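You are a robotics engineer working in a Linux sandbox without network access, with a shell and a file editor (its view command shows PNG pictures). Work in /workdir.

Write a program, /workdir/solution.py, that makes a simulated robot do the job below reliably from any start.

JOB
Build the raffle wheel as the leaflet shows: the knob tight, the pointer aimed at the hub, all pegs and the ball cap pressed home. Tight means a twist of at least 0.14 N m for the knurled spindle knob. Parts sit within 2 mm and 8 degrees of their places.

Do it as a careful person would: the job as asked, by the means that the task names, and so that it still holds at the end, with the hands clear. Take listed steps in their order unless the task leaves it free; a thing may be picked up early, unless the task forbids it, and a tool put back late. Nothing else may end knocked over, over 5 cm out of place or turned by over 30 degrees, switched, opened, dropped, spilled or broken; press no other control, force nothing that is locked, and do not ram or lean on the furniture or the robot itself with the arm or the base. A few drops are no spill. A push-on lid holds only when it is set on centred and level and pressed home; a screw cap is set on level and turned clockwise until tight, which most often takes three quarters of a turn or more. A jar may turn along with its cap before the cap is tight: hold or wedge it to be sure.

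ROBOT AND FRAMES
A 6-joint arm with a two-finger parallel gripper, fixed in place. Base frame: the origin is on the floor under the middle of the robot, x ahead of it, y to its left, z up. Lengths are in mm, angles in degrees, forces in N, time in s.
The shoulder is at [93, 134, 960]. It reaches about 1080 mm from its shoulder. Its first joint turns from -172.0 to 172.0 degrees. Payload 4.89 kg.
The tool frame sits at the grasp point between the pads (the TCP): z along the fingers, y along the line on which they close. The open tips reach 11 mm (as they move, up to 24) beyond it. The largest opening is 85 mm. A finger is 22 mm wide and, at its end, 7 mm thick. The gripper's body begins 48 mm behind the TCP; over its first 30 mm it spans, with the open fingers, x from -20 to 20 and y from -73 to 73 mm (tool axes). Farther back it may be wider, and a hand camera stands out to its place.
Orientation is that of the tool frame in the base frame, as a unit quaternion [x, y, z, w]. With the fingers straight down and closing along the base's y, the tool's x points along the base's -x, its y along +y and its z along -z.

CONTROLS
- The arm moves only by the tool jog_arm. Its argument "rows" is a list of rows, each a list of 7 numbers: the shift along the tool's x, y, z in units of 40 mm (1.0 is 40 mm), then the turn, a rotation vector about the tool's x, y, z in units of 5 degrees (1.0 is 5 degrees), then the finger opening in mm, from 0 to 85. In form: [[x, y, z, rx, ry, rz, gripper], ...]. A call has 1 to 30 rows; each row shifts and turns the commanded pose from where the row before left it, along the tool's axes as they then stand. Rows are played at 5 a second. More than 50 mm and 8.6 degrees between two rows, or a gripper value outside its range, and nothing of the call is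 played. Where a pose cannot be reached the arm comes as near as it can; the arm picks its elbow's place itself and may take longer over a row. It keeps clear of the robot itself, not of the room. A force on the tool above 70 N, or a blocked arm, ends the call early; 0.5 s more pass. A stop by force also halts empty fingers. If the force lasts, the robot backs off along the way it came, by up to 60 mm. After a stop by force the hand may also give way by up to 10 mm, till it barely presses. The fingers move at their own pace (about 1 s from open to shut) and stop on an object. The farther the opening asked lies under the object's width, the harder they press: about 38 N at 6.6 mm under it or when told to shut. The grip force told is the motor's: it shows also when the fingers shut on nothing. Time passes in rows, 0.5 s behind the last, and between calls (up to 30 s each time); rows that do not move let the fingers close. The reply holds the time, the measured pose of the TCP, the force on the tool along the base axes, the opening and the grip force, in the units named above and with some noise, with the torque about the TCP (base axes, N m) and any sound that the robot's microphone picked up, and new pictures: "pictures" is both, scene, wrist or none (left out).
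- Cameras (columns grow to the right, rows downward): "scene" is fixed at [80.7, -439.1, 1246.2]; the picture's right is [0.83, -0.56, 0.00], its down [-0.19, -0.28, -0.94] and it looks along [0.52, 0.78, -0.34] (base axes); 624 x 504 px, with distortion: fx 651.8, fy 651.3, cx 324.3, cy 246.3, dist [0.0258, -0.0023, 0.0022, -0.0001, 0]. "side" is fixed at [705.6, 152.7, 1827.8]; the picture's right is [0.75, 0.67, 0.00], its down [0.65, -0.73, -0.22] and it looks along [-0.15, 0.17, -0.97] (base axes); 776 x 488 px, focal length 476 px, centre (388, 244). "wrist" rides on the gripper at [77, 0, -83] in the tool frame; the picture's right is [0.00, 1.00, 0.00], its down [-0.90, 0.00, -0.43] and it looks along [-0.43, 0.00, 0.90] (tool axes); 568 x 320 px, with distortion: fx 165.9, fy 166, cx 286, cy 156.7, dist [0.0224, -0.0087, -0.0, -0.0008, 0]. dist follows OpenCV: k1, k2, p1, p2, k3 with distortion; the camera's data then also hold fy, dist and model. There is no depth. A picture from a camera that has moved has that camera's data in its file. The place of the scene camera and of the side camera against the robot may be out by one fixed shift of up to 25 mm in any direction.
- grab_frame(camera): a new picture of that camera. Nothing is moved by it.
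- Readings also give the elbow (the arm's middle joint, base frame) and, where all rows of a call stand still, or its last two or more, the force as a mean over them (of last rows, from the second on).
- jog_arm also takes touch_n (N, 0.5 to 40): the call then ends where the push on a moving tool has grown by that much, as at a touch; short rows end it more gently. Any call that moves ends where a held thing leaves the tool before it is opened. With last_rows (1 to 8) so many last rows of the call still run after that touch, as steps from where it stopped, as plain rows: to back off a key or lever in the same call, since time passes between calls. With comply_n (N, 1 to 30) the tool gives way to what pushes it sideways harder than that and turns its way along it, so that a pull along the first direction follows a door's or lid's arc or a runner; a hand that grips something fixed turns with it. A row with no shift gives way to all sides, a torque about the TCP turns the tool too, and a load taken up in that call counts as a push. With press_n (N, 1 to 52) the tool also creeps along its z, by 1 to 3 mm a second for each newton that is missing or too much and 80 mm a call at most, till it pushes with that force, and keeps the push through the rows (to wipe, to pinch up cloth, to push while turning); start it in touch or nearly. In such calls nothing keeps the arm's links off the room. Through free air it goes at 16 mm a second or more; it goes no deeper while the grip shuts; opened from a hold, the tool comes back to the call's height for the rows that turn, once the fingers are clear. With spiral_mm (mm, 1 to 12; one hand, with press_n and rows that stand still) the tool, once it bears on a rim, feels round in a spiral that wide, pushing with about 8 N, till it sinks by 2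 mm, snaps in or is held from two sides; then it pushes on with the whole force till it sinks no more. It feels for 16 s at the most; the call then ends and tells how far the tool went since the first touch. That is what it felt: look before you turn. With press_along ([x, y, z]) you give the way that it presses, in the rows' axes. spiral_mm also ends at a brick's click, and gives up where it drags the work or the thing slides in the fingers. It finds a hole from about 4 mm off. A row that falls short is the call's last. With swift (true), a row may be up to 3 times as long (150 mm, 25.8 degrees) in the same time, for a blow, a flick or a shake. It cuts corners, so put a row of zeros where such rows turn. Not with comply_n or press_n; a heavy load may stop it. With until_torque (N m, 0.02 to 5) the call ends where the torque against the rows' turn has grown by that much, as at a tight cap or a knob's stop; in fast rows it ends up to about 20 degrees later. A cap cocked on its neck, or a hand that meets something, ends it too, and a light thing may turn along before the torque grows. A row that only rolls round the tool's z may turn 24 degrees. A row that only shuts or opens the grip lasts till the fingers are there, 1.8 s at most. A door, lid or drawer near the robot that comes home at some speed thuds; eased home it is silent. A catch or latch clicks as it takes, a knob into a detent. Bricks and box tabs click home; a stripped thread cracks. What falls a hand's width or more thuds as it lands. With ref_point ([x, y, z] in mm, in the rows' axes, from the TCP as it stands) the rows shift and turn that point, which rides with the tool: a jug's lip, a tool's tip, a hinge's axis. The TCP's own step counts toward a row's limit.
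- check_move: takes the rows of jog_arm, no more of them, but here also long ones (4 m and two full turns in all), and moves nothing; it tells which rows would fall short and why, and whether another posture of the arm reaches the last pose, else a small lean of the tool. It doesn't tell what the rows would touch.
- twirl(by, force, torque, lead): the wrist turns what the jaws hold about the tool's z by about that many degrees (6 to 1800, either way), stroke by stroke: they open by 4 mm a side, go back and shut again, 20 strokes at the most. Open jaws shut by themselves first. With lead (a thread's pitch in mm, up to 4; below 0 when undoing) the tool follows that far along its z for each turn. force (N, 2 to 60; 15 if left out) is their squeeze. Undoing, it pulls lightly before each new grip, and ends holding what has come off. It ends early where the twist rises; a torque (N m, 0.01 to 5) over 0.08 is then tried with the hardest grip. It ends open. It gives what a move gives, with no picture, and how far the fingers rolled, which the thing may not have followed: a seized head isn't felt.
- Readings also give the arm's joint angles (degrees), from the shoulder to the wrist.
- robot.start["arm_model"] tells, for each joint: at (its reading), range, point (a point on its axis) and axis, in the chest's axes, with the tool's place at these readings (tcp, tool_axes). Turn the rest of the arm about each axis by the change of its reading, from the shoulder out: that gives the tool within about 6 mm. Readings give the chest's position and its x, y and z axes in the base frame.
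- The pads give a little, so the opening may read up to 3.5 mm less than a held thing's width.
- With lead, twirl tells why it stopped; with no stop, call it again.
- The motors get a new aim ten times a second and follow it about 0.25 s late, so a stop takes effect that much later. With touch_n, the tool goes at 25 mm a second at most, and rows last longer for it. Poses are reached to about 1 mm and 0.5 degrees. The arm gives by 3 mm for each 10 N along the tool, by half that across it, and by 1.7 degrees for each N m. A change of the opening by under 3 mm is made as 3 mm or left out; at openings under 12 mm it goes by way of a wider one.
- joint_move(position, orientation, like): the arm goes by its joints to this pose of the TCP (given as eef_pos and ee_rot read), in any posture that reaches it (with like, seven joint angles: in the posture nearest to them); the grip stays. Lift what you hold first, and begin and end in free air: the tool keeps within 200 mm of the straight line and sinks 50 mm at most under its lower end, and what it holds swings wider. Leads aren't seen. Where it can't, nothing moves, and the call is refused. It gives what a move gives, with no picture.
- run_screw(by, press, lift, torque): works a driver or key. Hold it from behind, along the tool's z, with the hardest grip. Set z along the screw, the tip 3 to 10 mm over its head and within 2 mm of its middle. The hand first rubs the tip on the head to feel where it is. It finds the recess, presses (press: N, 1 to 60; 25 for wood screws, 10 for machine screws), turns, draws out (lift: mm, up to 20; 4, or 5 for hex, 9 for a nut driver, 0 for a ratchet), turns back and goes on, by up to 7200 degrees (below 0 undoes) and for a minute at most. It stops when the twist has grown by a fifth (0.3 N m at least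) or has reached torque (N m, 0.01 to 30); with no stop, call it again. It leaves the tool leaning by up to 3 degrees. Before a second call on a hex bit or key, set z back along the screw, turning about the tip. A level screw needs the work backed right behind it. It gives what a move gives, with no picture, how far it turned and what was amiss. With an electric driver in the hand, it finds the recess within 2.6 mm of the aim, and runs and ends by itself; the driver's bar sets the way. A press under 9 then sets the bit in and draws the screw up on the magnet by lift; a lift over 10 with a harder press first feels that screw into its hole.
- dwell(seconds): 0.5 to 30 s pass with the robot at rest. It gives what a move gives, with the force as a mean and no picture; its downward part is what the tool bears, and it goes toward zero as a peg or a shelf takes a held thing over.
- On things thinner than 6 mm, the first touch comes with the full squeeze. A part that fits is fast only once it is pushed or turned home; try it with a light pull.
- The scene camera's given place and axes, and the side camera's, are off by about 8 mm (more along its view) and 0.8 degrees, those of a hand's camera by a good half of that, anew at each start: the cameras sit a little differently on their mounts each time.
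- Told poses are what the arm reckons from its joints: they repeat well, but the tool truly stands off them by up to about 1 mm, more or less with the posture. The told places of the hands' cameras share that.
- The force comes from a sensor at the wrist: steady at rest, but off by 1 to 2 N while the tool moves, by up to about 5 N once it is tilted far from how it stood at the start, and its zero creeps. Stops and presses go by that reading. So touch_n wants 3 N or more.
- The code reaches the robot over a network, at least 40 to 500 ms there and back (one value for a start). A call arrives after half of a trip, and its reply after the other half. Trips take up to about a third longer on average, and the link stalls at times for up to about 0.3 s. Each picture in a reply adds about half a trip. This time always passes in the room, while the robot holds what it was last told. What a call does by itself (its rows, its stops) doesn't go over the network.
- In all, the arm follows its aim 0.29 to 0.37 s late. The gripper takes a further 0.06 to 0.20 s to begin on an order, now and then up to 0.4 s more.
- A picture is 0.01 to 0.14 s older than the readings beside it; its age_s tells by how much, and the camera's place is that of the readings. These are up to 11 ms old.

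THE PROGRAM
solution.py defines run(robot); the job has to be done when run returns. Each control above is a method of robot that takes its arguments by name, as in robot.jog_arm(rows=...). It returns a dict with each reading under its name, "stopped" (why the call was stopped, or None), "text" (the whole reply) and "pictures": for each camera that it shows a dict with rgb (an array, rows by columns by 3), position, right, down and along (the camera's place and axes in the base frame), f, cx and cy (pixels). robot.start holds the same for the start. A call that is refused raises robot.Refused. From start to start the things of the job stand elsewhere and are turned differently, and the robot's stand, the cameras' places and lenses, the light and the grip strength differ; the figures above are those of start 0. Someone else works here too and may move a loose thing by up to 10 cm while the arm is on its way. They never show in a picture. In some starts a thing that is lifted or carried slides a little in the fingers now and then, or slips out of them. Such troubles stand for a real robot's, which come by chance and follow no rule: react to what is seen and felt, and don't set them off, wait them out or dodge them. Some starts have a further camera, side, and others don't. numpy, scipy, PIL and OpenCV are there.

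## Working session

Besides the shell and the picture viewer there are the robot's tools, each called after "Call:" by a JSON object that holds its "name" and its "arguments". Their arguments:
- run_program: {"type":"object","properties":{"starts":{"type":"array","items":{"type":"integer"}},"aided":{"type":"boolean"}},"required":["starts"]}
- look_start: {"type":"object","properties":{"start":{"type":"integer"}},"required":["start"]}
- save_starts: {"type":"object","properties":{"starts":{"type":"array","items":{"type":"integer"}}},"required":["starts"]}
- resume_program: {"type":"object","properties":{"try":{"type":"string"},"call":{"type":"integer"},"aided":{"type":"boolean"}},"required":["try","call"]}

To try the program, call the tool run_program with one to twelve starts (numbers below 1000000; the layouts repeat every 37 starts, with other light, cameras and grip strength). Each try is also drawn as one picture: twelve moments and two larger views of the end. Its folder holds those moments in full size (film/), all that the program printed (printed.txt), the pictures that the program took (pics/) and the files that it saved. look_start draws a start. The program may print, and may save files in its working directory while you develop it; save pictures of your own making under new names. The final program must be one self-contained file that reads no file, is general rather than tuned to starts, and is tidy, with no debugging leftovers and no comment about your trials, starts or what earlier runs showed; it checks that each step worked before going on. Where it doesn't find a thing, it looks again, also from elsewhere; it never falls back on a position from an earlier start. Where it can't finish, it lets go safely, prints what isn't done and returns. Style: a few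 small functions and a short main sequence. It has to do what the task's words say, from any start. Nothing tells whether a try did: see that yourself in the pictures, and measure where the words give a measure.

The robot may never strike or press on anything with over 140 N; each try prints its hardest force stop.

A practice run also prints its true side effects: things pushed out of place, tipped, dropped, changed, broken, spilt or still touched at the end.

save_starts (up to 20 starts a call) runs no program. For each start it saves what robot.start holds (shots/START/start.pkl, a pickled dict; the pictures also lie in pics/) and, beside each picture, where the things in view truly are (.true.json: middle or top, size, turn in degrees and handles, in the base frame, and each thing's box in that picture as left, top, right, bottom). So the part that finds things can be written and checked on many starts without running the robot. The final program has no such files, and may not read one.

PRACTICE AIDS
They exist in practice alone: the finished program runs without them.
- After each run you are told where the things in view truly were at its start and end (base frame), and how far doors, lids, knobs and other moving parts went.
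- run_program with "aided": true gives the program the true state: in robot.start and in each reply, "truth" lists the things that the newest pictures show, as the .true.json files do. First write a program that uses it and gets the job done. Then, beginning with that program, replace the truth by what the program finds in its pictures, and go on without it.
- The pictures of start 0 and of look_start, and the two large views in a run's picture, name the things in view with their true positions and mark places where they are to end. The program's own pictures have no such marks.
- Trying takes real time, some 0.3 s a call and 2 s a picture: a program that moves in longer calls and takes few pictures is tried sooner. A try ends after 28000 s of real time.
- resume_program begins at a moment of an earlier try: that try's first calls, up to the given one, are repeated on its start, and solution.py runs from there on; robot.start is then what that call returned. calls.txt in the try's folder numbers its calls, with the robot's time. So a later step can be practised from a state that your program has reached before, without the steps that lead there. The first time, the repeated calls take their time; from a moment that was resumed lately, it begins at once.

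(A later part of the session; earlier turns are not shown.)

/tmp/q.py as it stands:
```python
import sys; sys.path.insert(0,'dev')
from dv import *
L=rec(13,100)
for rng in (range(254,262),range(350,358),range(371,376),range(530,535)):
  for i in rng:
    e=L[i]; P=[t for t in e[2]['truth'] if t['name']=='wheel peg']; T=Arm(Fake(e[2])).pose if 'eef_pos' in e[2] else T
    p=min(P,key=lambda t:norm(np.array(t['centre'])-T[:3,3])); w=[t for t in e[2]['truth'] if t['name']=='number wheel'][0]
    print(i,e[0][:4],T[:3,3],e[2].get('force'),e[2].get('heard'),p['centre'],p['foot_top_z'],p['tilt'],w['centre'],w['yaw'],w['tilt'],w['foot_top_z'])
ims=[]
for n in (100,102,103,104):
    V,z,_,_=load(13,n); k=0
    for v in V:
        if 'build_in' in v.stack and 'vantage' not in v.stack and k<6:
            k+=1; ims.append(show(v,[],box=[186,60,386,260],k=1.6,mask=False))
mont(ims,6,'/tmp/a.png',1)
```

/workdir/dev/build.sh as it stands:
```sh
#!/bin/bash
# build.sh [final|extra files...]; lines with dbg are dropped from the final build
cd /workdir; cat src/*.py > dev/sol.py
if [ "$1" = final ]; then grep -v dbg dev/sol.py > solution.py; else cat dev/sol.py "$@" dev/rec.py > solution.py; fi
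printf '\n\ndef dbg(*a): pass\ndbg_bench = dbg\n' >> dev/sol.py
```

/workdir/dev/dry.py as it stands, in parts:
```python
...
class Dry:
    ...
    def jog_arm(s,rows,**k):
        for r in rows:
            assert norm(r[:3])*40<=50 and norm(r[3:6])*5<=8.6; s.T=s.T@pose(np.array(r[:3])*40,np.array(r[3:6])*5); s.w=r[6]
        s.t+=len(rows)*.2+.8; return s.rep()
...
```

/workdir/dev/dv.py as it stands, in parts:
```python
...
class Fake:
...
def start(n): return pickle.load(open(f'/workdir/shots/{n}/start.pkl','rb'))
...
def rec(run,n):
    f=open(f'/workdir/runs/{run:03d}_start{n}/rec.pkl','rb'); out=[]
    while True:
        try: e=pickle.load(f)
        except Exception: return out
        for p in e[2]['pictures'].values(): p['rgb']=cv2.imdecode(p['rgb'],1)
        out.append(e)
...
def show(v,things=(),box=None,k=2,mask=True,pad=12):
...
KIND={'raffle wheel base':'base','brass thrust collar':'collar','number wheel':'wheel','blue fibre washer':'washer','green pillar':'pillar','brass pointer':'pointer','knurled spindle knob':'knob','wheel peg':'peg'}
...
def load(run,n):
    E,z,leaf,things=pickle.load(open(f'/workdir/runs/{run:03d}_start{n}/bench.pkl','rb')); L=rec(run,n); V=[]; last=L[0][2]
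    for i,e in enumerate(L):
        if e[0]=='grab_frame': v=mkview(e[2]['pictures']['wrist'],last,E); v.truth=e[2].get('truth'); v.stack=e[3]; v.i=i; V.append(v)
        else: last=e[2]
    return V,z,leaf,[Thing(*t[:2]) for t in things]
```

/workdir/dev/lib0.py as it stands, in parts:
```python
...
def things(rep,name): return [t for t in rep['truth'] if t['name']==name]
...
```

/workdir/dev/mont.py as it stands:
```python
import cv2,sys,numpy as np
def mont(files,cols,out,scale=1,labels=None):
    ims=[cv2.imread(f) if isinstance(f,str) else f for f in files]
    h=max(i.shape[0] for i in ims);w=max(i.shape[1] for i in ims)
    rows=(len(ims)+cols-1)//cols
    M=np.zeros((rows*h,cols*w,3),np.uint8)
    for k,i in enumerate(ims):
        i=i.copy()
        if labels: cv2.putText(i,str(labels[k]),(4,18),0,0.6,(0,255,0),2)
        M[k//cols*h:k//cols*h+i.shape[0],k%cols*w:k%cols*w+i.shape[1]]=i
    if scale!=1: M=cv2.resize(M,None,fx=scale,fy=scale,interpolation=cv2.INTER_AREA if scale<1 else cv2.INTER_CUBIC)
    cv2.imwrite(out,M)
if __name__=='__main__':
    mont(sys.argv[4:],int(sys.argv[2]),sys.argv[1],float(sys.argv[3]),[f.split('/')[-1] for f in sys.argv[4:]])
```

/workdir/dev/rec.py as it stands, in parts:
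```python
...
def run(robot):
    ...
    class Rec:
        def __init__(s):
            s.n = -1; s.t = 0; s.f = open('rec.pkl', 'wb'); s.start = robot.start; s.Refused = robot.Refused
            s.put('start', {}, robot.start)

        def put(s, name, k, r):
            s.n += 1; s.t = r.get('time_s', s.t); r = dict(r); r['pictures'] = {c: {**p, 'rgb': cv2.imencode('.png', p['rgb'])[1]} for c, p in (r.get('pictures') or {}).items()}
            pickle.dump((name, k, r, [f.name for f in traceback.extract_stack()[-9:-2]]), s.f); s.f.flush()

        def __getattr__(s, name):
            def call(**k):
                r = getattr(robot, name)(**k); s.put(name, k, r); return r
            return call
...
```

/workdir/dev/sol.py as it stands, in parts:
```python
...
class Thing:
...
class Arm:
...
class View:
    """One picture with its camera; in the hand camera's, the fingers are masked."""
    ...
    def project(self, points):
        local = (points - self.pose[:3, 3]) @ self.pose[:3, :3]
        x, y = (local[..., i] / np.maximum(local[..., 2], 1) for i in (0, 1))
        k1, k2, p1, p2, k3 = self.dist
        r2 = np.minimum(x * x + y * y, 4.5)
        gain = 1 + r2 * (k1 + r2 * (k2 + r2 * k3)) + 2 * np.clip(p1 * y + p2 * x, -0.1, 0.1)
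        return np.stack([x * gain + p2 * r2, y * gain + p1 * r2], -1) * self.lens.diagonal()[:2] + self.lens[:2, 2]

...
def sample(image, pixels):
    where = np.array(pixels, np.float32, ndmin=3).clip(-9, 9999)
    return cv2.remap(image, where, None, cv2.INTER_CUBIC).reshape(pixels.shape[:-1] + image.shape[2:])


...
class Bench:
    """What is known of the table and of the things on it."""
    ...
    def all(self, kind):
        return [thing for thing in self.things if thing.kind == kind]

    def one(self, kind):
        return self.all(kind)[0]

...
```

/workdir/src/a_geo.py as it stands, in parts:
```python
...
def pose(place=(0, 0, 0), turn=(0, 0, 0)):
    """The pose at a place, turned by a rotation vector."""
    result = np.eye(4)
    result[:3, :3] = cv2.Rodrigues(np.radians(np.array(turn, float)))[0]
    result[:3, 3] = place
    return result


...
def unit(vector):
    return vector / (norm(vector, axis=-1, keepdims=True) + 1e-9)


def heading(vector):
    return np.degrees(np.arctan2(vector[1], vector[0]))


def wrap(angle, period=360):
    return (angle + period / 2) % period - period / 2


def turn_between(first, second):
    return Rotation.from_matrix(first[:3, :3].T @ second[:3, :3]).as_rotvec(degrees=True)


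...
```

View /tmp/a.png

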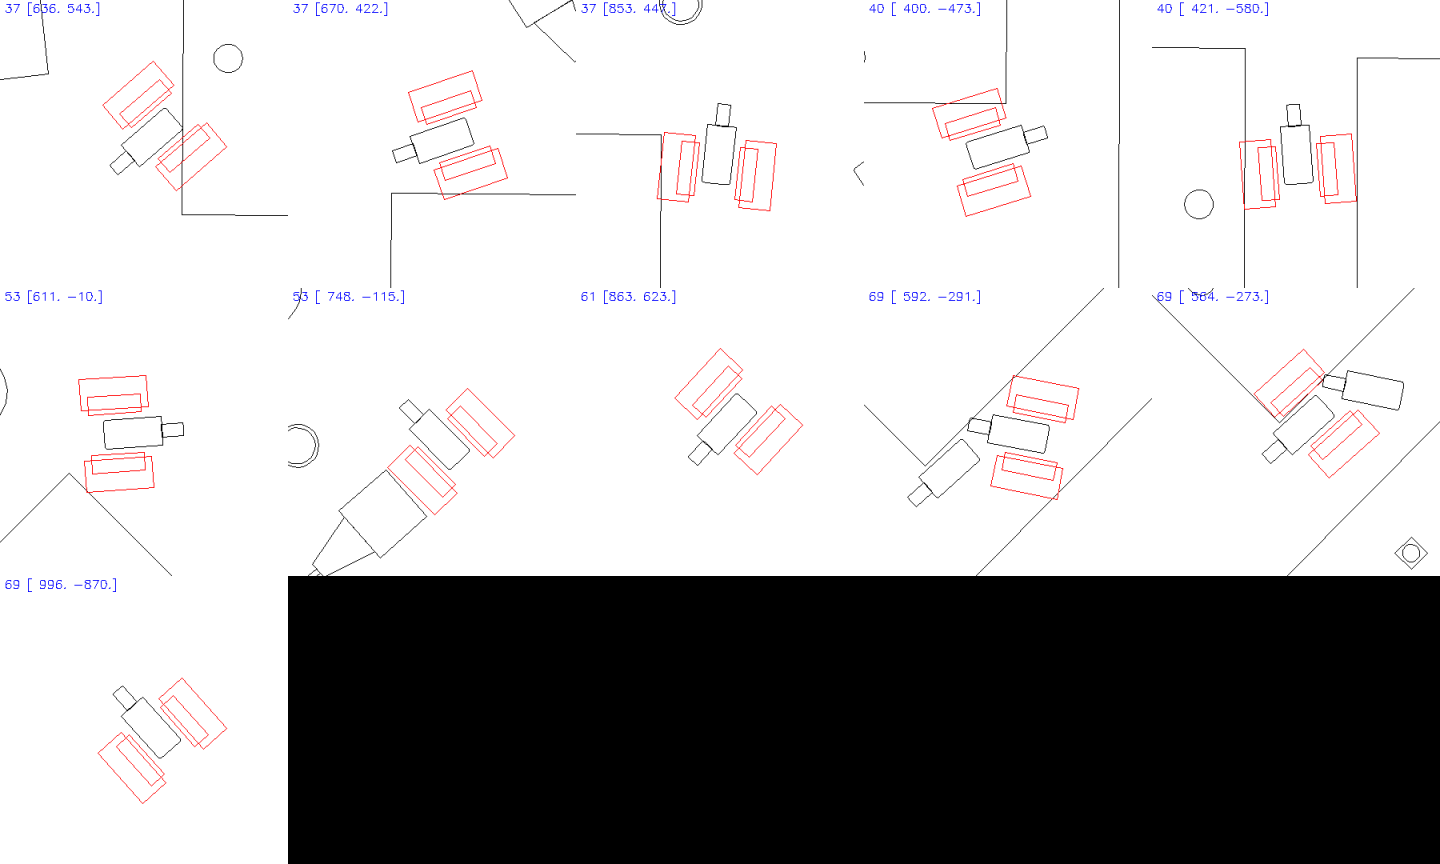

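```bash
cd /workdir && sed -i 's/^L=rec(13,100)/L=rec(13,100); T=np.eye(4)/' /tmp/q.py && python /tmp/q.py
```

```text
254 grab [0. 0. 0.] None None [315.0, 425.0, 818.0] [802.0, 835.0] 1 [406.0, 460.0, 797.0] -145.0 0 [781.0, 813.0]
255 jog_ [327.1 408.1 830.1] [0.7, -1.4, 0.5] None [315.0, 425.0, 816.0] [800.0, 833.0] 1 [406.0, 460.0, 797.0] -145.0 0 [781.0, 813.0]
256 jog_ [327.9 407.8 819.8] [0.3, -1.4, 0.7] None [315.0, 425.0, 807.0] [790.0, 824.0] 1 [406.0, 460.0, 797.0] -145.0 2 [777.0, 817.0]
257 jog_ [327.5 407.9 811.7] [-0.4, -1.6, 3.9] None [315.0, 425.0, 807.0] [789.0, 824.0] 6 [406.0, 460.0, 797.0] -144.0 2 [777.0, 818.0]
258 jog_ [326.2 410.6 814.6] [0.4, -1.6, 0.7] None [314.0, 428.0, 808.0] [791.0, 826.0] 8 [406.0, 460.0, 797.0] -145.0 1 [780.0, 814.0]
259 jog_ [326.1 410.5 812.3] [-0.3, -1.5, 3.0] None [314.0, 428.0, 807.0] [789.0, 824.0] 7 [406.0, 460.0, 797.0] -145.0 2 [777.0, 818.0]
260 jog_ [326.8 409.5 811.6] [-0.9, -1.3, 8.4] None [314.0, 427.0, 806.0] [789.0, 823.0] 6 [406.0, 460.0, 797.0] -145.0 2 [776.0, 818.0]
261 jog_ [327.4 408.4 814.9] [-0.2, -1.5, 0.5] None [315.0, 425.0, 809.0] [791.0, 826.0] 8 [406.0, 460.0, 797.0] -144.0 0 [780.0, 814.0]
350 grab [327.4 408.4 814.9] None None [501.0, 491.0, 816.0] [799.0, 832.0] 1 [406.0, 460.0, 797.0] -146.0 0 [781.0, 813.0]
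351 jog_ [517.5 476.2 828.7] [-0.3, -1.1, 0.2] None [501.0, 491.0, 813.0] [797.0, 830.0] 1 [406.0, 460.0, 797.0] -146.0 0 [781.0, 813.0]
352 jog_ [518.4 475.9 820.8] [0.0, -1.3, 0.9] None [501.0, 491.0, 807.0] [790.0, 824.0] 3 [406.0, 460.0, 797.0] -146.0 2 [777.0, 818.0]
353 jog_ [518.  474.5 825.2] [-0.3, -1.1, -0.7] None [501.0, 489.0, 811.0] [794.0, 827.0] 2 [405.0, 460.0, 797.0] -146.0 0 [781.0, 813.0]
354 jog_ [519.3 474.2 820.4] [0.4, -1.1, 2.4] None [501.0, 489.0, 807.0] [790.0, 824.0] 5 [406.0, 460.0, 797.0] -145.0 2 [777.0, 818.0]
355 jog_ [515.8 477.5 824.2] [-0.3, -1.4, -0.6] None [498.0, 492.0, 810.0] [794.0, 827.0] 4 [405.0, 460.0, 797.0] -145.0 0 [781.0, 813.0]
356 jog_ [516.5 476.4 811.6] [-0.6, -1.5, 2.5] snap [499.0, 492.0, 798.0] [781.0, 815.0] 5 [406.0, 460.0, 797.0] -146.0 2 [777.0, 818.0]
357 jog_ [517.3 476.9 811.7] [1.4, -0.9, 2.8] None [499.0, 491.0, 798.0] [781.0, 815.0] 5 [406.0, 460.0, 797.0] -146.0 2 [777.0, 818.0]
371 grab [517.3 476.9 811.7] None None [498.0, 491.0, 801.0] [784.0, 818.0] 3 [405.0, 460.0, 797.0] -146.0 0 [781.0, 813.0]
372 jog_ [398.3 345.2 831.6] [0.4, -1.1, 0.3] None [387.0, 363.0, 817.0] [800.0, 833.0] 0 [405.0, 460.0, 797.0] -146.0 0 [781.0, 813.0]
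373 jog_ [398.5 345.1 819.8] [0.1, -1.7, 1.0] None [387.0, 363.0, 807.0] [790.0, 823.0] 3 [406.0, 460.0, 797.0] -146.0 2 [777.0, 818.0]
374 jog_ [400.5 344.6 811.5] [0.4, -1.4, 4.2] snap [388.0, 363.0, 798.0] [781.0, 815.0] 3 [406.0, 460.0, 797.0] -145.0 2 [776.0, 819.0]
375 jog_ [400.5 344.4 811.9] [-0.3, -1.3, 0.5] None [390.0, 363.0, 799.0] [782.0, 816.0] 3 [406.0, 460.0, 797.0] -144.0 2 [777.0, 818.0]
530 grab [400.5 344.4 811.9] None None [394.0, 348.0, 801.0] [785.0, 818.0] 0 [412.0, 444.0, 797.0] -146.0 0 [781.0, 813.0]
531 jog_ [507.6 370.8 830.2] [-0.9, -1.6, -0.8] None [488.0, 380.0, 817.0] [801.0, 834.0] 0 [412.0, 444.0, 797.0] -146.0 0 [781.0, 813.0]
532 jog_ [507.8 371.1 819.6] [-1.8, -0.7, 1.7] None [488.0, 380.0, 807.0] [790.0, 824.0] 1 [412.0, 445.0, 797.0] -145.0 2 [777.0, 817.0]
533 jog_ [508.5 370.8 810.8] [-1.5, -0.4, 6.7] None [489.0, 380.0, 807.0] [790.0, 824.0] 2 [412.0, 445.0, 797.0] -145.0 2 [777.0, 818.0]
534 jog_ [506.5 370.7 814. ] [-1.2, -1.0, -0.1] None [487.0, 380.0, 809.0] [793.0, 826.0] 1 [412.0, 445.0, 797.0] -145.0 0 [780.0, 814.0]
```

View /tmp/a.png

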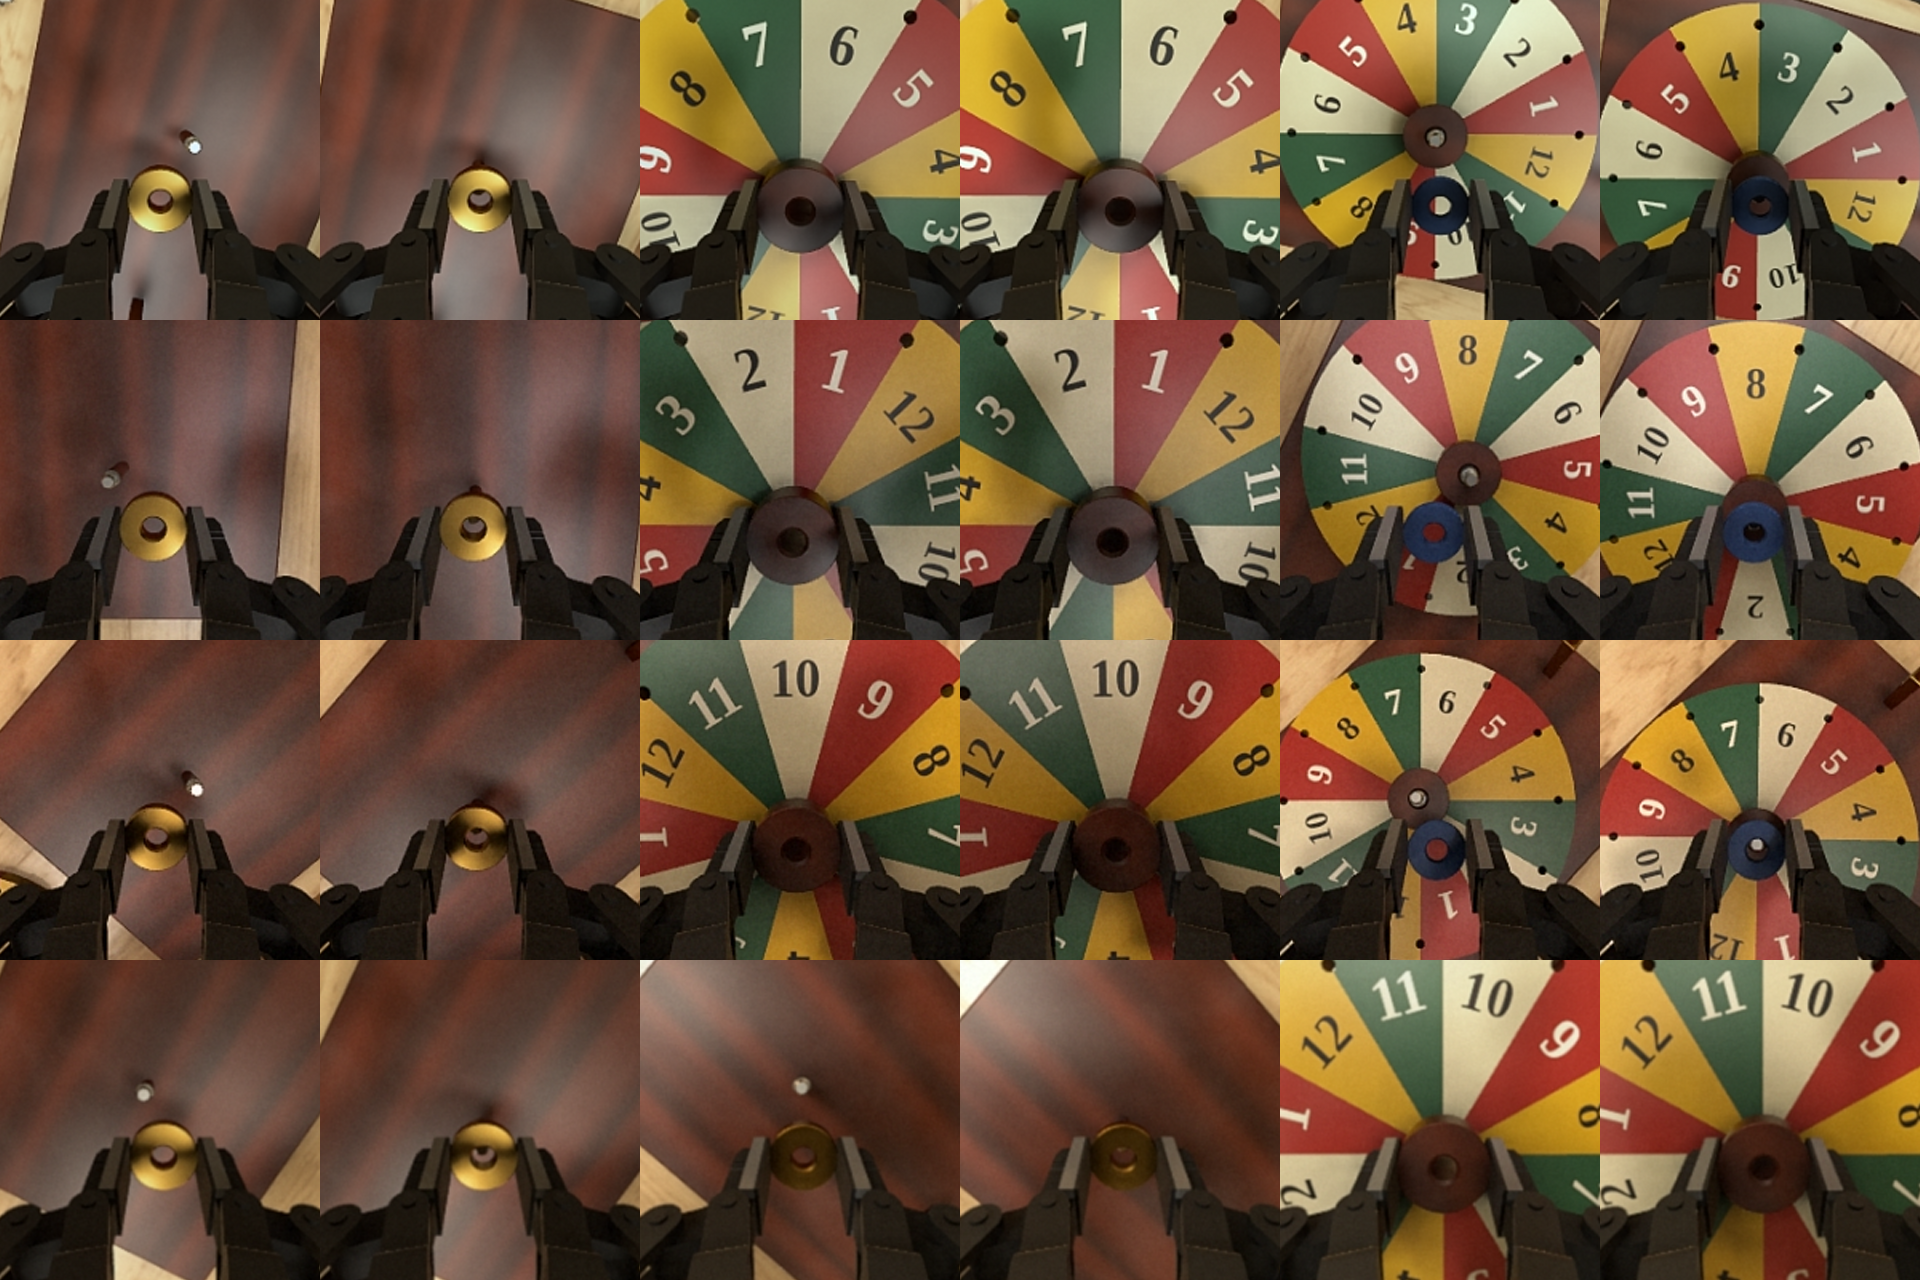

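```bash
cd /workdir
cat > /tmp/q.py <<'EOF'
import sys; sys.path.insert(0,'dev')
from dv import *
L=rec(13,100); C=Arm(Fake(L[0][2])).pose
for i,e in enumerate(L[:140]):
    if e[0]!='jog_arm': continue
    T=Arm(Fake(e[2])).pose; P=[C]
    for r in e[1]['rows']: P.append(P[-1]@pose(np.array(r[:3])*40,np.array(r[3:6])*5))
    C=P[-1]
    if e[2]['stopped']:
        k=int([x for x in e[2] if x.startswith('stopped in')][0].split()[-1]); a,b=P[k-1],P[k]; d=unit(b[:3,3]-a[:3,3]); C=b.copy(); C[:3,3]=a[:3,3]+d*((T[:3,3]-a[:3,3])@d)
    if i>62: print(i,e[3][-5:-1],len(P)-1,(T-C)[:3,3],turn_between(C,T),'STOP' if e[2]['stopped'] else '',e[2]['force'])
EOF
python /tmp/q.py | tr -d "'" | cut -c1-150
```

```text
63 [survey, look_at, travel, follow] 6 [ 0.11  0.29 -0.13] [-0.08 -0.17  0.32]  [-0.2, -0.6, -0.3]
65 [survey, look_at, travel, follow] 9 [-0.72  0.56 -0.24] [-0.18  0.11  0.19]  [-0.3, -0.4, 0.1]
67 [survey, look_at, travel, follow] 5 [ 0.42  0.39 -0.3 ] [ 0.03 -0.08 -0.  ]  [0.2, -0.5, -0.5]
69 [survey, views_round, travel, follow] 5 [ 0.66 -0.23  0.06] [ 0.19 -0.02 -0.26]  [0.2, -0.5, -0.2]
71 [survey, views_round, travel, follow] 23 [ 0.42 -0.16 -0.05] [-0.17  0.2   0.15]  [-2.1, 1.4, 1.1]
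73 [survey, views_round, travel, follow] 10 [ 0.24  1.23 -0.21] [0.16 0.01 0.23]  [0.1, 0.5, 1.5]
75 [pick_up, reach_for, travel, follow] 13 [ 0.41  0.13 -0.19] [0.02 0.03 0.14]  [0.0, 0.5, 0.6]
77 [pick_up, reach_for, travel, follow] 1 [-0.02 -0.24 -0.43] [ 0.07 -0.09 -0.21]  [-0.4, 0.1, 0.7]
79 [advance, pick_up, reach_for, follow] 5 [ 0.1   0.1  -0.74] [ 0.05 -0.21 -0.1 ]  [0.2, 0.8, 1.1]
80 [pick_up, reach_for, lower, follow] 4 [0.34 0.73 0.07] [-0.13  0.16 -0.01]  [-0.1, 0.4, 1.1]
81 [run, advance, pick_up, fingers] 1 [0.24 0.73 0.07] [-0.13  0.16 -0.01]  [0.0, 0.5, 1.0]
82 [advance, pick_up, shift, follow] 3 [-0.02  0.45 -0.53] [-0.13  0.16 -0.01]  [0.3, 0.3, -0.3]
84 [advance, build_in, travel, follow] 13 [0.23 0.8  0.38] [ 0.21  0.11 -0.08]  [0.2, 0.1, 0.4]
86 [advance, build_in, travel, follow] 5 [ 0.29  0.29 -0.08] [-0.14 -0.01 -0.23]  [0.6, 0.6, 0.8]
88 [advance, build_in, feel_home, follow] 1 [ 0.85  0.48 -0.18] [0.22 0.03 0.28]  [0.8, 0.2, 0.5]
89 [feel_home, slides_on, lower, follow] 26 [ 0.82  0.48 -0.01] [ 0.4  -0.09  0.12] STOP [0.9, 0.7, 0.4]
90 [advance, build_in, feel_home, follow] 3 [0.26 0.63 0.59] [ 0.02  0.04 -0.06]  [0.4, 0.5, -0.2]
91 [feel_home, slides_on, lower, follow] 15 [ 0.07  0.56 -0.  ] [ 0.3   0.16 -0.01] STOP [0.2, 0.1, 1.4]
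92 [advance, build_in, let_go, fingers] 1 [ 0.07  0.56 -0.  ] [ 0.3   0.16 -0.01]  [0.2, 0.1, 1.1]
93 [build_in, let_go, shift, follow] 4 [0.1  1.08 0.2 ] [ 0.3   0.16 -0.01]  [1.1, -0.1, 0.7]
94 [pick_up, reach_for, travel, follow] 16 [0.37 0.79 0.7 ] [ 0.29  0.22 -0.12]  [0.9, 0.3, 0.9]
96 [pick_up, reach_for, travel, follow] 1 [-0.14  0.66  0.94] [0.21 0.2  0.3 ]  [0.8, 0.2, 0.9]
98 [advance, pick_up, reach_for, follow] 6 [0.62 0.84 0.52] [0.18 0.18 0.24]  [0.5, 0.4, 0.5]
99 [pick_up, reach_for, lower, follow] 4 [0.3  1.1  0.54] [0.15 0.16 0.18]  [0.4, 0.1, 0.5]
100 [run, advance, pick_up, fingers] 1 [0.6  0.6  0.54] [0.3  0.09 0.2 ]  [0.5, -0.7, 0.3]
101 [advance, pick_up, shift, follow] 3 [0.85 0.68 0.94] [0.2  0.05 0.18]  [0.6, -0.2, -2.7]
103 [advance, build_in, travel, follow] 14 [1.17 0.86 0.88] [ 0.07 -0.01  0.25]  [0.5, 0.6, -2.2]
105 [advance, build_in, travel, follow] 8 [0.81 0.88 0.17] [-0.09  0.03  0.16]  [0.4, 0.5, -2.2]
107 [advance, build_in, feel_home, follow] 1 [0.52 0.92 0.37] [-0.25  0.06  0.09]  [0.2, 0.1, -2.2]
108 [feel_home, slides_on, lower, follow] 22 [1.39 0.1  0.  ] [0.01 0.14 0.1 ] STOP [0.1, 0.4, -2.2]
109 [advance, build_in, feel_home, follow] 3 [1.24 0.2  0.21] [0.19 0.24 0.07]  [0.6, 0.0, -1.7]
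110 [feel_home, slides_on, lower, follow] 17 [ 1.25 -0.17  0.  ] [0.23 0.27 0.06] STOP [0.6, -0.1, -1.8]
111 [advance, build_in, feel_home, follow] 3 [2.01 0.19 0.3 ] [0.19 0.33 0.01]  [2.2, -1.7, -1.6]
112 [feel_home, slides_on, lower, follow] 18 [ 1.61  0.26 -0.04] [0.01 0.55 0.08] STOP [2.3, -0.9, -0.9]
113 [advance, build_in, feel_home, follow] 3 [ 1.17 -0.1   0.47] [0.12 0.17 0.29]  [1.1, -2.7, -1.2]
114 [feel_home, slides_on, lower, follow] 18 [ 1.25 -0.01  0.01] [-0.09  0.14  0.32] STOP [1.0, -0.2, -1.6]
115 [advance, build_in, feel_home, follow] 3 [0.97 0.92 0.21] [ 0.26  0.15 -0.05]  [0.6, -0.4, -1.9]
116 [feel_home, slides_on, lower, follow] 18 [ 1.64 -0.22  0.01] [ 0.36  0.16 -0.15] STOP [1.8, 0.2, -2.3]
117 [advance, build_in, feel_home, follow] 3 [ 1.69 -0.25  1.42] [ 0.21 -0.04  0.03]  [2.5, -0.8, -0.9]
118 [feel_home, slides_on, lower, follow] 18 [ 1.49 -0.14 -0.  ] [-0.2   0.09  0.01] STOP [2.2, -0.2, -0.8]
119 [advance, build_in, feel_home, follow] 3 [ 0.56  0.66 -0.59] [ 0.12  0.09 -0.12]  [0.1, 0.6, -2.6]
120 [feel_home, slides_on, lower, follow] 17 [0.83 0.11 1.6 ] [0.25 0.2  0.19]  [-0.3, 0.3, 3.4]
121 [advance, build_in, let_go, fingers] 1 [0.73 0.11 1.7 ] [0.27 0.07 0.21]  [0.3, 0.3, 1.0]
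122 [build_in, let_go, shift, follow] 4 [1.02 0.44 0.2 ] [0.27 0.07 0.21]  [0.5, 0.6, 0.5]
123 [pick_up, reach_for, travel, follow] 17 [1.36 0.38 0.48] [ 0.25 -0.26  0.03]  [0.1, 0.9, 0.8]
125 [pick_up, reach_for, travel, follow] 1 [2.07 0.88 0.48] [ 0.23 -0.2  -0.14]  [0.0, 0.7, 0.7]
127 [advance, pick_up, reach_for, follow] 6 [ 1.55  0.9  -0.1 ] [ 0.21 -0.14 -0.3 ]  [-0.5, 0.9, 1.0]
128 [pick_up, reach_for, lower, follow] 4 [1.34 1.03 0.42] [ 0.08 -0.19 -0.01]  [0.1, 0.6, 0.8]
129 [run, advance, pick_up, fingers] 1 [1.24 1.03 0.52] [ 0.08 -0.19 -0.01]  [0.3, 0.4, 1.1]
130 [advance, pick_up, shift, follow] 3 [1.14 0.95 0.32] [ 0.08 -0.19 -0.01]  [-0.4, 0.8, 0.8]
132 [advance, build_in, travel, follow] 17 [1.31 0.63 0.6 ] [-0.01 -0.21 -0.15]  [-0.7, 1.0, 0.5]
134 [advance, build_in, travel, follow] 5 [1.   0.29 1.17] [-0.09 -0.23 -0.05]  [-0.1, 0.9, 0.5]
136 [advance, build_in, feel_home, follow] 1 [1.22 0.13 1.17] [-0.18 -0.25  0.05]  [-0.3, 1.2, 0.3]
137 [feel_home, slides_on, lower, follow] 10 [ 1.83 -0.11 -0.01] [-0.26 -0.27  0.15] STOP [0.8, 0.1, 1.0]
138 [advance, build_in, feel_home, follow] 3 [ 1.44  0.18 -0.11] [-0.03 -0.07  0.04]  [-0.5, 1.0, 0.4]
139 [feel_home, slides_on, lower, follow] 4 [2.04 0.24 0.09] [ 0.21  0.13 -0.08] STOP [0.7, 0.6, 1.0]
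```

```bash
cd /workdir && cat > solution.py <<'EOF'
import numpy as np
def run(robot):
    np.set_printoptions(suppress=True,precision=1,linewidth=220)
    f=open('dbg.txt','w')
    C=np.array(robot.start['eef_pos'],float)
    def go(d,n=1,**k):
        nonlocal C
        d=np.array(d,float); r=robot.jog_arm(rows=[[-d[0]/40,d[1]/40,-d[2]/40,0,0,0,85]]*n,**k); C=C+n*d
        return np.array(r['eef_pos'])-C
    for stride,n,k in ((0.4,1,{}),(1.2,1,{}),(1.2,3,{'touch_n':5}),(2.5,1,{}),(2.5,2,{'touch_n':5}),(5,1,{}),(10,1,{})):
        R=np.array([go((0,0,-stride),n,**k) for _ in range(10)])
        print(stride,n,k,file=f); print(R.T,file=f)
        print(' up',go((0,0,stride*n*10/3),3),file=f)
    R=np.array([go((.3,0,0)) for _ in range(12)]); print('x',R.T,file=f)
    R=np.array([go((0,.3,0)) for _ in range(12)]); print('y',R.T,file=f)
    r=robot.check_move(rows=[[14,4,0,0,0,0,85]]); print({k:v for k,v in r.items() if k not in('pictures','truth')},file=f)
EOF
```

```text
(no output)
```

Call:
{"name": "run_program", "arguments": {"starts": [0], "aided": true}}

```text
start 0: the program ran to its end; ended at 115 s after 102 calls; force stops 0; side effects: none; picture: runs/014_start0/film.png
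truly, at the start (base frame, mm): raffle wheel base middle [429.0, 404.0, 790.0], turned -6.0 degrees; brass thrust collar middle [838.0, 333.0, 755.0], turned 17.0 degrees; number wheel middle [89.0, 437.0, 766.0], turned 177.0 degrees; blue fibre washer middle [959.0, 376.0, 752.0], turned 106.0 degrees; green pillar middle [642.0, 309.0, 765.0], turned -67.0 degrees; brass pointer middle [719.0, 363.0, 755.0], turned -122.0 degrees; knurled spindle knob middle [799.0, 270.0, 760.0], turned 173.0 degrees; wheel peg middle [670.0, 419.0, 756.0], turned 161.0 degrees; wheel peg middle [741.0, 301.0, 756.0], turned 95.0 degrees; wheel peg middle [763.0, 459.0, 772.0], turned 0.0 degrees; wheel peg middle [924.0, 449.0, 756.0], turned -37.0 degrees; wheel peg middle [671.0, 505.0, 772.0], turned 0.0 degrees; wheel peg middle [717.0, 505.0, 772.0], turned 0.0 degrees; wheel peg middle [763.0, 505.0, 772.0], turned 0.0 degrees; wheel peg middle [852.0, 444.0, 756.0], turned -84.0 degrees; wheel peg middle [636.0, 540.0, 756.0], turned -136.0 degrees
truly, at the end (base frame, mm): raffle wheel base middle [429.0, 404.0, 790.0], turned -6.0 degrees; brass thrust collar middle [838.0, 333.0, 755.0], turned 17.0 degrees; number wheel middle [89.0, 437.0, 766.0], turned 177.0 degrees; blue fibre washer middle [959.0, 376.0, 752.0], turned 106.0 degrees; green pillar middle [642.0, 309.0, 765.0], turned -67.0 degrees; brass pointer middle [719.0, 363.0, 755.0], turned -122.0 degrees; knurled spindle knob middle [799.0, 270.0, 760.0], turned 173.0 degrees; wheel peg middle [670.0, 419.0, 756.0], turned 161.0 degrees; wheel peg middle [741.0, 301.0, 756.0], turned 95.0 degrees; wheel peg middle [763.0, 459.0, 772.0], turned 0.0 degrees; wheel peg middle [924.0, 449.0, 756.0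], turned -37.0 degrees; wheel peg middle [671.0, 505.0, 772.0], turned 0.0 degrees; wheel peg middle [717.0, 505.0, 772.0], turned 0.0 degrees; wheel peg middle [763.0, 505.0, 772.0], turned 0.0 degrees; wheel peg middle [852.0, 444.0, 756.0], turned -84.0 degrees; wheel peg middle [636.0, 540.0, 756.0], turned -136.0 degrees
```

```bash
cd /workdir && cat runs/014_start0/dbg.txt
```

```text
0.4 1 {}
[[ 0.   0.   0.   0.1  0.  -0.1 -0.1  0.   0.   0. ]
 [ 0.   0.   0.   0.   0.   0.1  0.1  0.   0.   0. ]
 [ 0.3 -0.4  0.1 -0.5  0.2 -0.5  0.1 -0.3  0.1  0.5]]
 up [-0.1  0.  -0.4]
1.2 1 {}
[[ 0.   0.   0.   0.   0.1 -0.1  0.   0.   0.3  0.1]
 [ 0.   0.1  0.1  0.2  0.2  0.2  0.2  0.1  0.2  0.2]
 [-0.2 -0.1  0.1 -0.6 -0.5  0.1  0.1 -0.3 -0.5 -0.1]]
 up [ 0.1  0.4 -0.1]
1.2 3 {'touch_n': 5}
[[ 0.  -0.2  0.  -0.2  0.1 -0.1  0.2 -0.2  0.   0.1]
 [ 0.4  0.1  0.   0.2  0.3  0.5  0.2  0.3  0.4  0.4]
 [ 0.   0.  -0.1 -0.5  0.  -0.2 -0.4  0.  -0.3 -0.2]]
 up [0.  0.2 0. ]
2.5 1 {}
[[-0.1 -0.2  0.1  0.1  0.  -0.2 -0.2 -0.1 -0.1 -0.1]
 [ 0.2  0.4  0.5  0.3  0.5  0.4  0.4  0.3  0.5  0.5]
 [-0.5 -0.4  0.  -0.6 -0.3 -0.6 -0.1  0.  -0.3  0. ]]
 up [ 0.3  0.2 -0.4]
2.5 2 {'touch_n': 5}
[[ 0.4  0.2  0.1  0.3  0.4  0.3  0.5  0.3  0.2  0.4]
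 [ 0.2  0.3  0.3  0.2  0.3  0.4  0.4  0.3  0.5  0.4]
 [-0.4 -0.3 -0.1  0.1 -0.1 -0.2 -0.3 -0.1 -0.6 -0.4]]
 up [0.3 0.3 0.1]
5 1 {}
[[ 0.6  0.7  0.4  0.3  0.5  0.1  0.5  0.6  0.5  0.4]
 [ 0.2  0.1  0.3  0.1  0.4  0.5  0.2  0.2  0.3  0.3]
 [-0.3 -0.4 -0.2 -0.2 -0.2 -0.6  0.2  0.2 -0.2 -0.4]]
 up [0.2 0.3 0.1]
10 1 {}
[[ 0.4  0.   0.1  0.4  0.3  0.1  0.3  0.1  0.1  0.1]
 [ 0.2  0.4  0.   0.2  0.   0.1  0.2  0.3  0.2  0.3]
 [-0.3 -0.1  0.   0.4 -0.2  0.1 -0.2 -0.1  0.3 -0.1]]
 up [0.4 0.3 0.1]
x [[ 0.2 -0.1 -0.5  0.1 -0.2  0.2 -0.1  0.4  0.1 -0.2 -0.5  0.5]
 [ 0.3  0.3  0.3 -0.4 -0.4  0.4  0.4 -0.2 -0.2 -0.2 -0.2  0.3]
 [-0.1 -0.1 -0.1 -0.3 -0.3 -0.3 -0.3  0.  -0.1 -0.1 -0.1  0. ]]
y [[ 0.5 -0.4 -0.3  0.3  0.2  0.2  0.2 -0.1  0.   0.   0.7 -0.1]
 [-0.   0.1 -0.2  0.3  0.1 -0.3 -0.5  0.3 -0.1 -0.4 -0.1  0.4]
 [-0.1 -0.2 -0.2 -0.2 -0.3 -0.3 -0.3 -0.3 -0.3 -0.3  0.  -0.2]]
{'stopped': None, 'text': "would fall short: row 1 (row 1: the arm would meet the robot's body; short by 62.0 mm and 0.0 degrees; another posture of the arm reaches the last pose)", 'would fall short': "row 1 (row 1: the arm would meet the robot's body; short by 62.0 mm and 0.0 degrees; another posture of the arm reaches the last pose)"}
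```

```bash
cd /workdir
python - <<'EOF'
p='dev/rec.py'; s=open(p).read()
s=s.replace("s.Refused = robot.Refused\n","s.Refused = robot.Refused; s.g = open('state.pkl', 'wb')\n")
s=s.replace("                r = getattr(robot, name)(**k); s.put(name, k, r); return r","""                f = sys._getframe()
                while f and not {'arm', 'bench'} <= set(f.f_locals): f = f.f_back
                if f:
                    a, b = f.f_locals['arm'], f.f_locals['bench']; T = b.things
                    pickle.dump((s.n + 1, a.errors, b.table, a.held and (a.held.kind, a.held.pose), [(t.kind, t.pose, t.score, T.index(t.on) if t.on in T else None) for t in T]), s.g); s.g.flush()
                r = getattr(robot, name)(**k); s.put(name, k, r); return r""")
open(p,'w').write(s)
EOF
cat > dev/replay.py <<'EOF'
"replay.py run start calls: feeds recorded replies to the current dev build; output in /tmp/replay/<start>"
import sys,os; sys.path.insert(0,'/workdir/dev'); sys.path.insert(0,'/workdir')
from dv import rec
import solution
run,n,N=map(int,sys.argv[1:4]); L=rec(run,n)
class R:
    Refused=RuntimeError; start=L[0][2]; i=0
    def __getattr__(s,name):
        def call(**k):
            s.i+=1
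            if s.i>min(N,len(L)-1): sys.exit()
            assert L[s.i][0]==name,(s.i,name); return L[s.i][2]
        return call
os.makedirs(f'/tmp/replay/{n}',exist_ok=True); os.chdir(f'/tmp/replay/{n}'); solution.run(R())
EOF
cat >> dev/dv.py <<'EOF'
class Run:
    "a recorded run: state(i) is what the program believed when it made call i"
    def __init__(s,run,n):
        s.L=rec(run,n); s.S={}; s.n=n; f=open(f'/workdir/runs/{run:03d}_start{n}/state.pkl','rb')
        while True:
            try: e=pickle.load(f); s.S[e[0]]=e[1:]
            except Exception: break
    def arm(s,i):
        j=i
        while 'eef_pos' not in s.L[j][2]: j-=1
        a=Arm(Fake(s.L[j][2])); E,z,h,T=s.S[max(i,1)]; a.errors=E; a.held=h and Thing(*h); return a
    def bench(s,i):
        E,z,h,T=s.S[i]; b=Bench(); b.table=z; b.things=[Thing(*t[:3]) for t in T]
        for t,u in zip(b.things,T): t.on=None if u[3] is None else b.things[u[3]]
        return b
    def view(s,i): return View(s.L[i][2]['pictures']['wrist'],s.arm(i))
    def looks(s,*names): return [i for i,e in enumerate(s.L) if e[0]=='grab_frame' and all(n in e[3] for n in names)]
    def true(s,i,kind,near):
        return min((t for t in s.L[i][2]['truth'] if KIND.get(t['name'],'cap')==kind),key=lambda t:norm(np.array(t['centre'])-near),default=None)
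def runs(run): return sorted(int(d.split('start')[-1]) for d in glob.glob(f'/workdir/runs/{run:03d}_*'))
EOF
dev/build.sh; (python dev/replay.py 13 100 730 > /tmp/r1.txt 2>&1 &) ; python dev/replay.py 13 102 191; python dev/replay.py 13 103 129;  python dev/replay.py 13 104 218; sleep 5; pgrep -f replay.py; cat /tmp/r1.txt; tail -2 /tmp/replay/100/dbg.txt
```

```text
Setback: the washer was not gripped
Setback: the washer slipped out
Setback: the washer slipped out
Setback: the collar did not go home
Setback: the washer slipped out
4878
[483 1112] peg 2 [0.69 0.67 0.63 0.46]
[483 1112] peg [452.85 635.4  756.24] True cost inf
```

```bash
cd /workdir && while pgrep -f replay.py >/dev/null; do sleep 3; done; for n in 100 102 103 104; do cp /tmp/replay/$n/state.pkl runs/013_start$n/; done
cat > /tmp/q.py <<'EOF'
import sys; sys.path.insert(0,'dev')
from dv import *
R=Run(13,100); ims=[]
for i in R.looks('build_in'):
    if 'feel_home' not in R.L[i+1][3] or i+1 not in R.S: continue
    a=R.arm(i); a.held=R.arm(i+1).held; b=R.bench(i+1)
    if a.held.kind!='peg': continue
    p=Thing('peg',a.pose@a.held.pose); w=b.one('wheel'); tp=R.true(i,'peg',p.middle); tw=R.true(i,'wheel',0)
    print(i,'lean',round(-np.degrees(np.arcsin(a.pose[2,0]))),'yaw',round(heading(a.pose[:,1])-90),'peg err',p.middle-tp['centre'],p.pose[:2,2]*57,tp['tilt'],'wheel err',w.middle-tw['centre'],round(wrap(heading(w.pose[:,0])-tw['yaw'],30),1))
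    v=R.view(i); c=v.project(p.pose[:3,3]); ims+=[show(v,T,box=[*(c-40),*(c+40)],k=4.5,mask=False) for T in ([],[p,w])]
mont(ims[:12],4,'/tmp/a.png',1)
EOF
python /tmp/q.py
```

```text
254 lean -60 yaw -55 peg err [-1.3  -0.17 -2.83] [0.26 0.09] 1 wheel err [ 0.36 -1.17  0.75] -0.0
350 lean 60 yaw -220 peg err [-0.51  0.38  0.12] [ 0.12 -0.02] 1 wheel err [ 1.96 -0.58  0.98] -0.2
371 lean -60 yaw -57 peg err [ 0.28 -0.   -2.89] [-0.02  0.11] 0 wheel err [ 0.82 -1.15  1.12] -0.4
403 lean 60 yaw -250 peg err [-0.78  0.89  0.09] [ 0.31 -0.34] 1 wheel err [ 0.19 -1.24  0.68] 0.2
509 lean 60 yaw -40 peg err [ 0.81 -0.25  0.59] [ 0.18 -0.15] 1 wheel err [0.44 0.49 0.52] 0.2
530 lean -60 yaw -26 peg err [-1.2   0.32 -3.38] [0.09 0.1 ] 0 wheel err [ 0.44 -0.31  0.78] 0.4
625 lean -60 yaw 7 peg err [-0.64 -0.04 -3.36] [-0.03  0.12] 1 wheel err [ 0.58 -0.68  1.01] -0.2
722 lean 60 yaw -215 peg err [-0.76  0.87  0.4 ] [-0.08 -0.05] 1 wheel err [ 1.24 -1.07  0.75] -0.2
```

View /tmp/a.png

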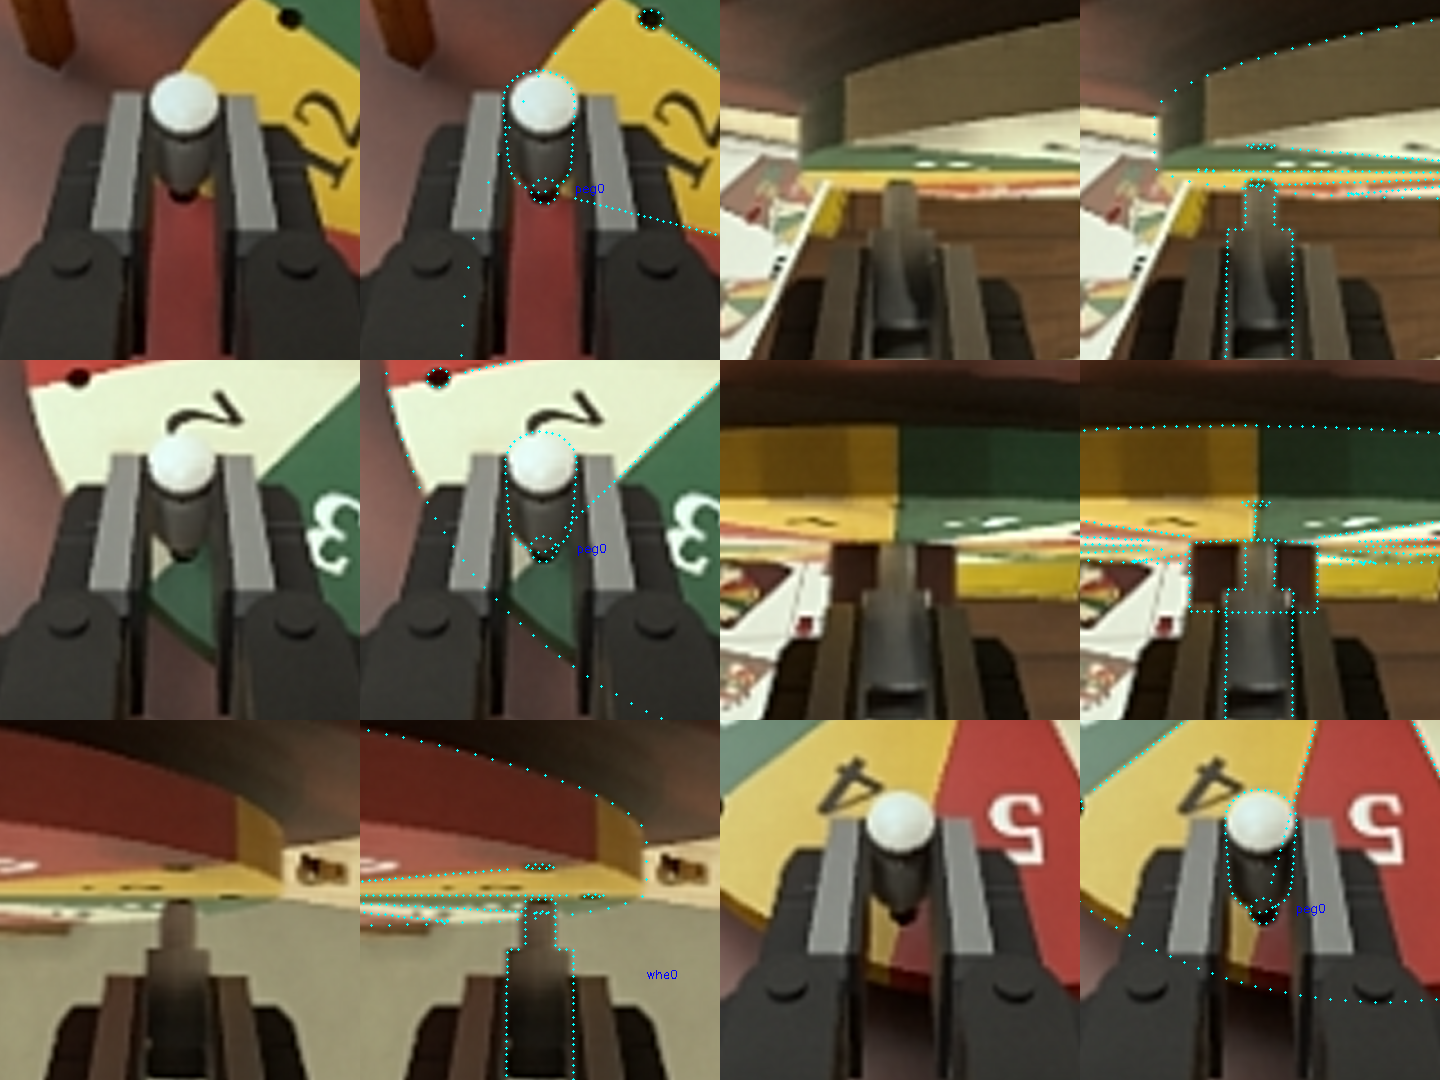

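```bash
cd /workdir && cat > /tmp/q.py <<'EOF'
import sys; sys.path.insert(0,'dev')
from dv import *
R=Run(13,100); ims=[]; C=[]
for i in R.looks():
    if i<240 or i+1 not in R.S: continue
    v=R.view(i); b=R.bench(i+1)
    for p in b.all('peg'):
        d=p.middle-v.pose[:3,3]; side=abs(unit(d)@p.pose[:3,2]); uv=v.project(np.vstack(p.solids))
        if side<.45 and sample(v.clear,uv).min()>.9: C.append((-np.ptp(uv,axis=0).max(),i,p,v))
C.sort(key=lambda c:c[0])
for lying in (False,True):
  for c in [c for c in C if c[2].lying==lying][:4]:
    ims+=[show(c[3],T,box=[*(c[3].project(c[2].middle)-abs(c[0])*.8),*(c[3].project(c[2].middle)+abs(c[0])*.8)],k=300/abs(c[0])/1.6,mask=False) for T in ([],[c[2]])]
mont(ims,4,'/tmp/a.png',1)
EOF
python /tmp/q.py
```

```text
(no output)
```

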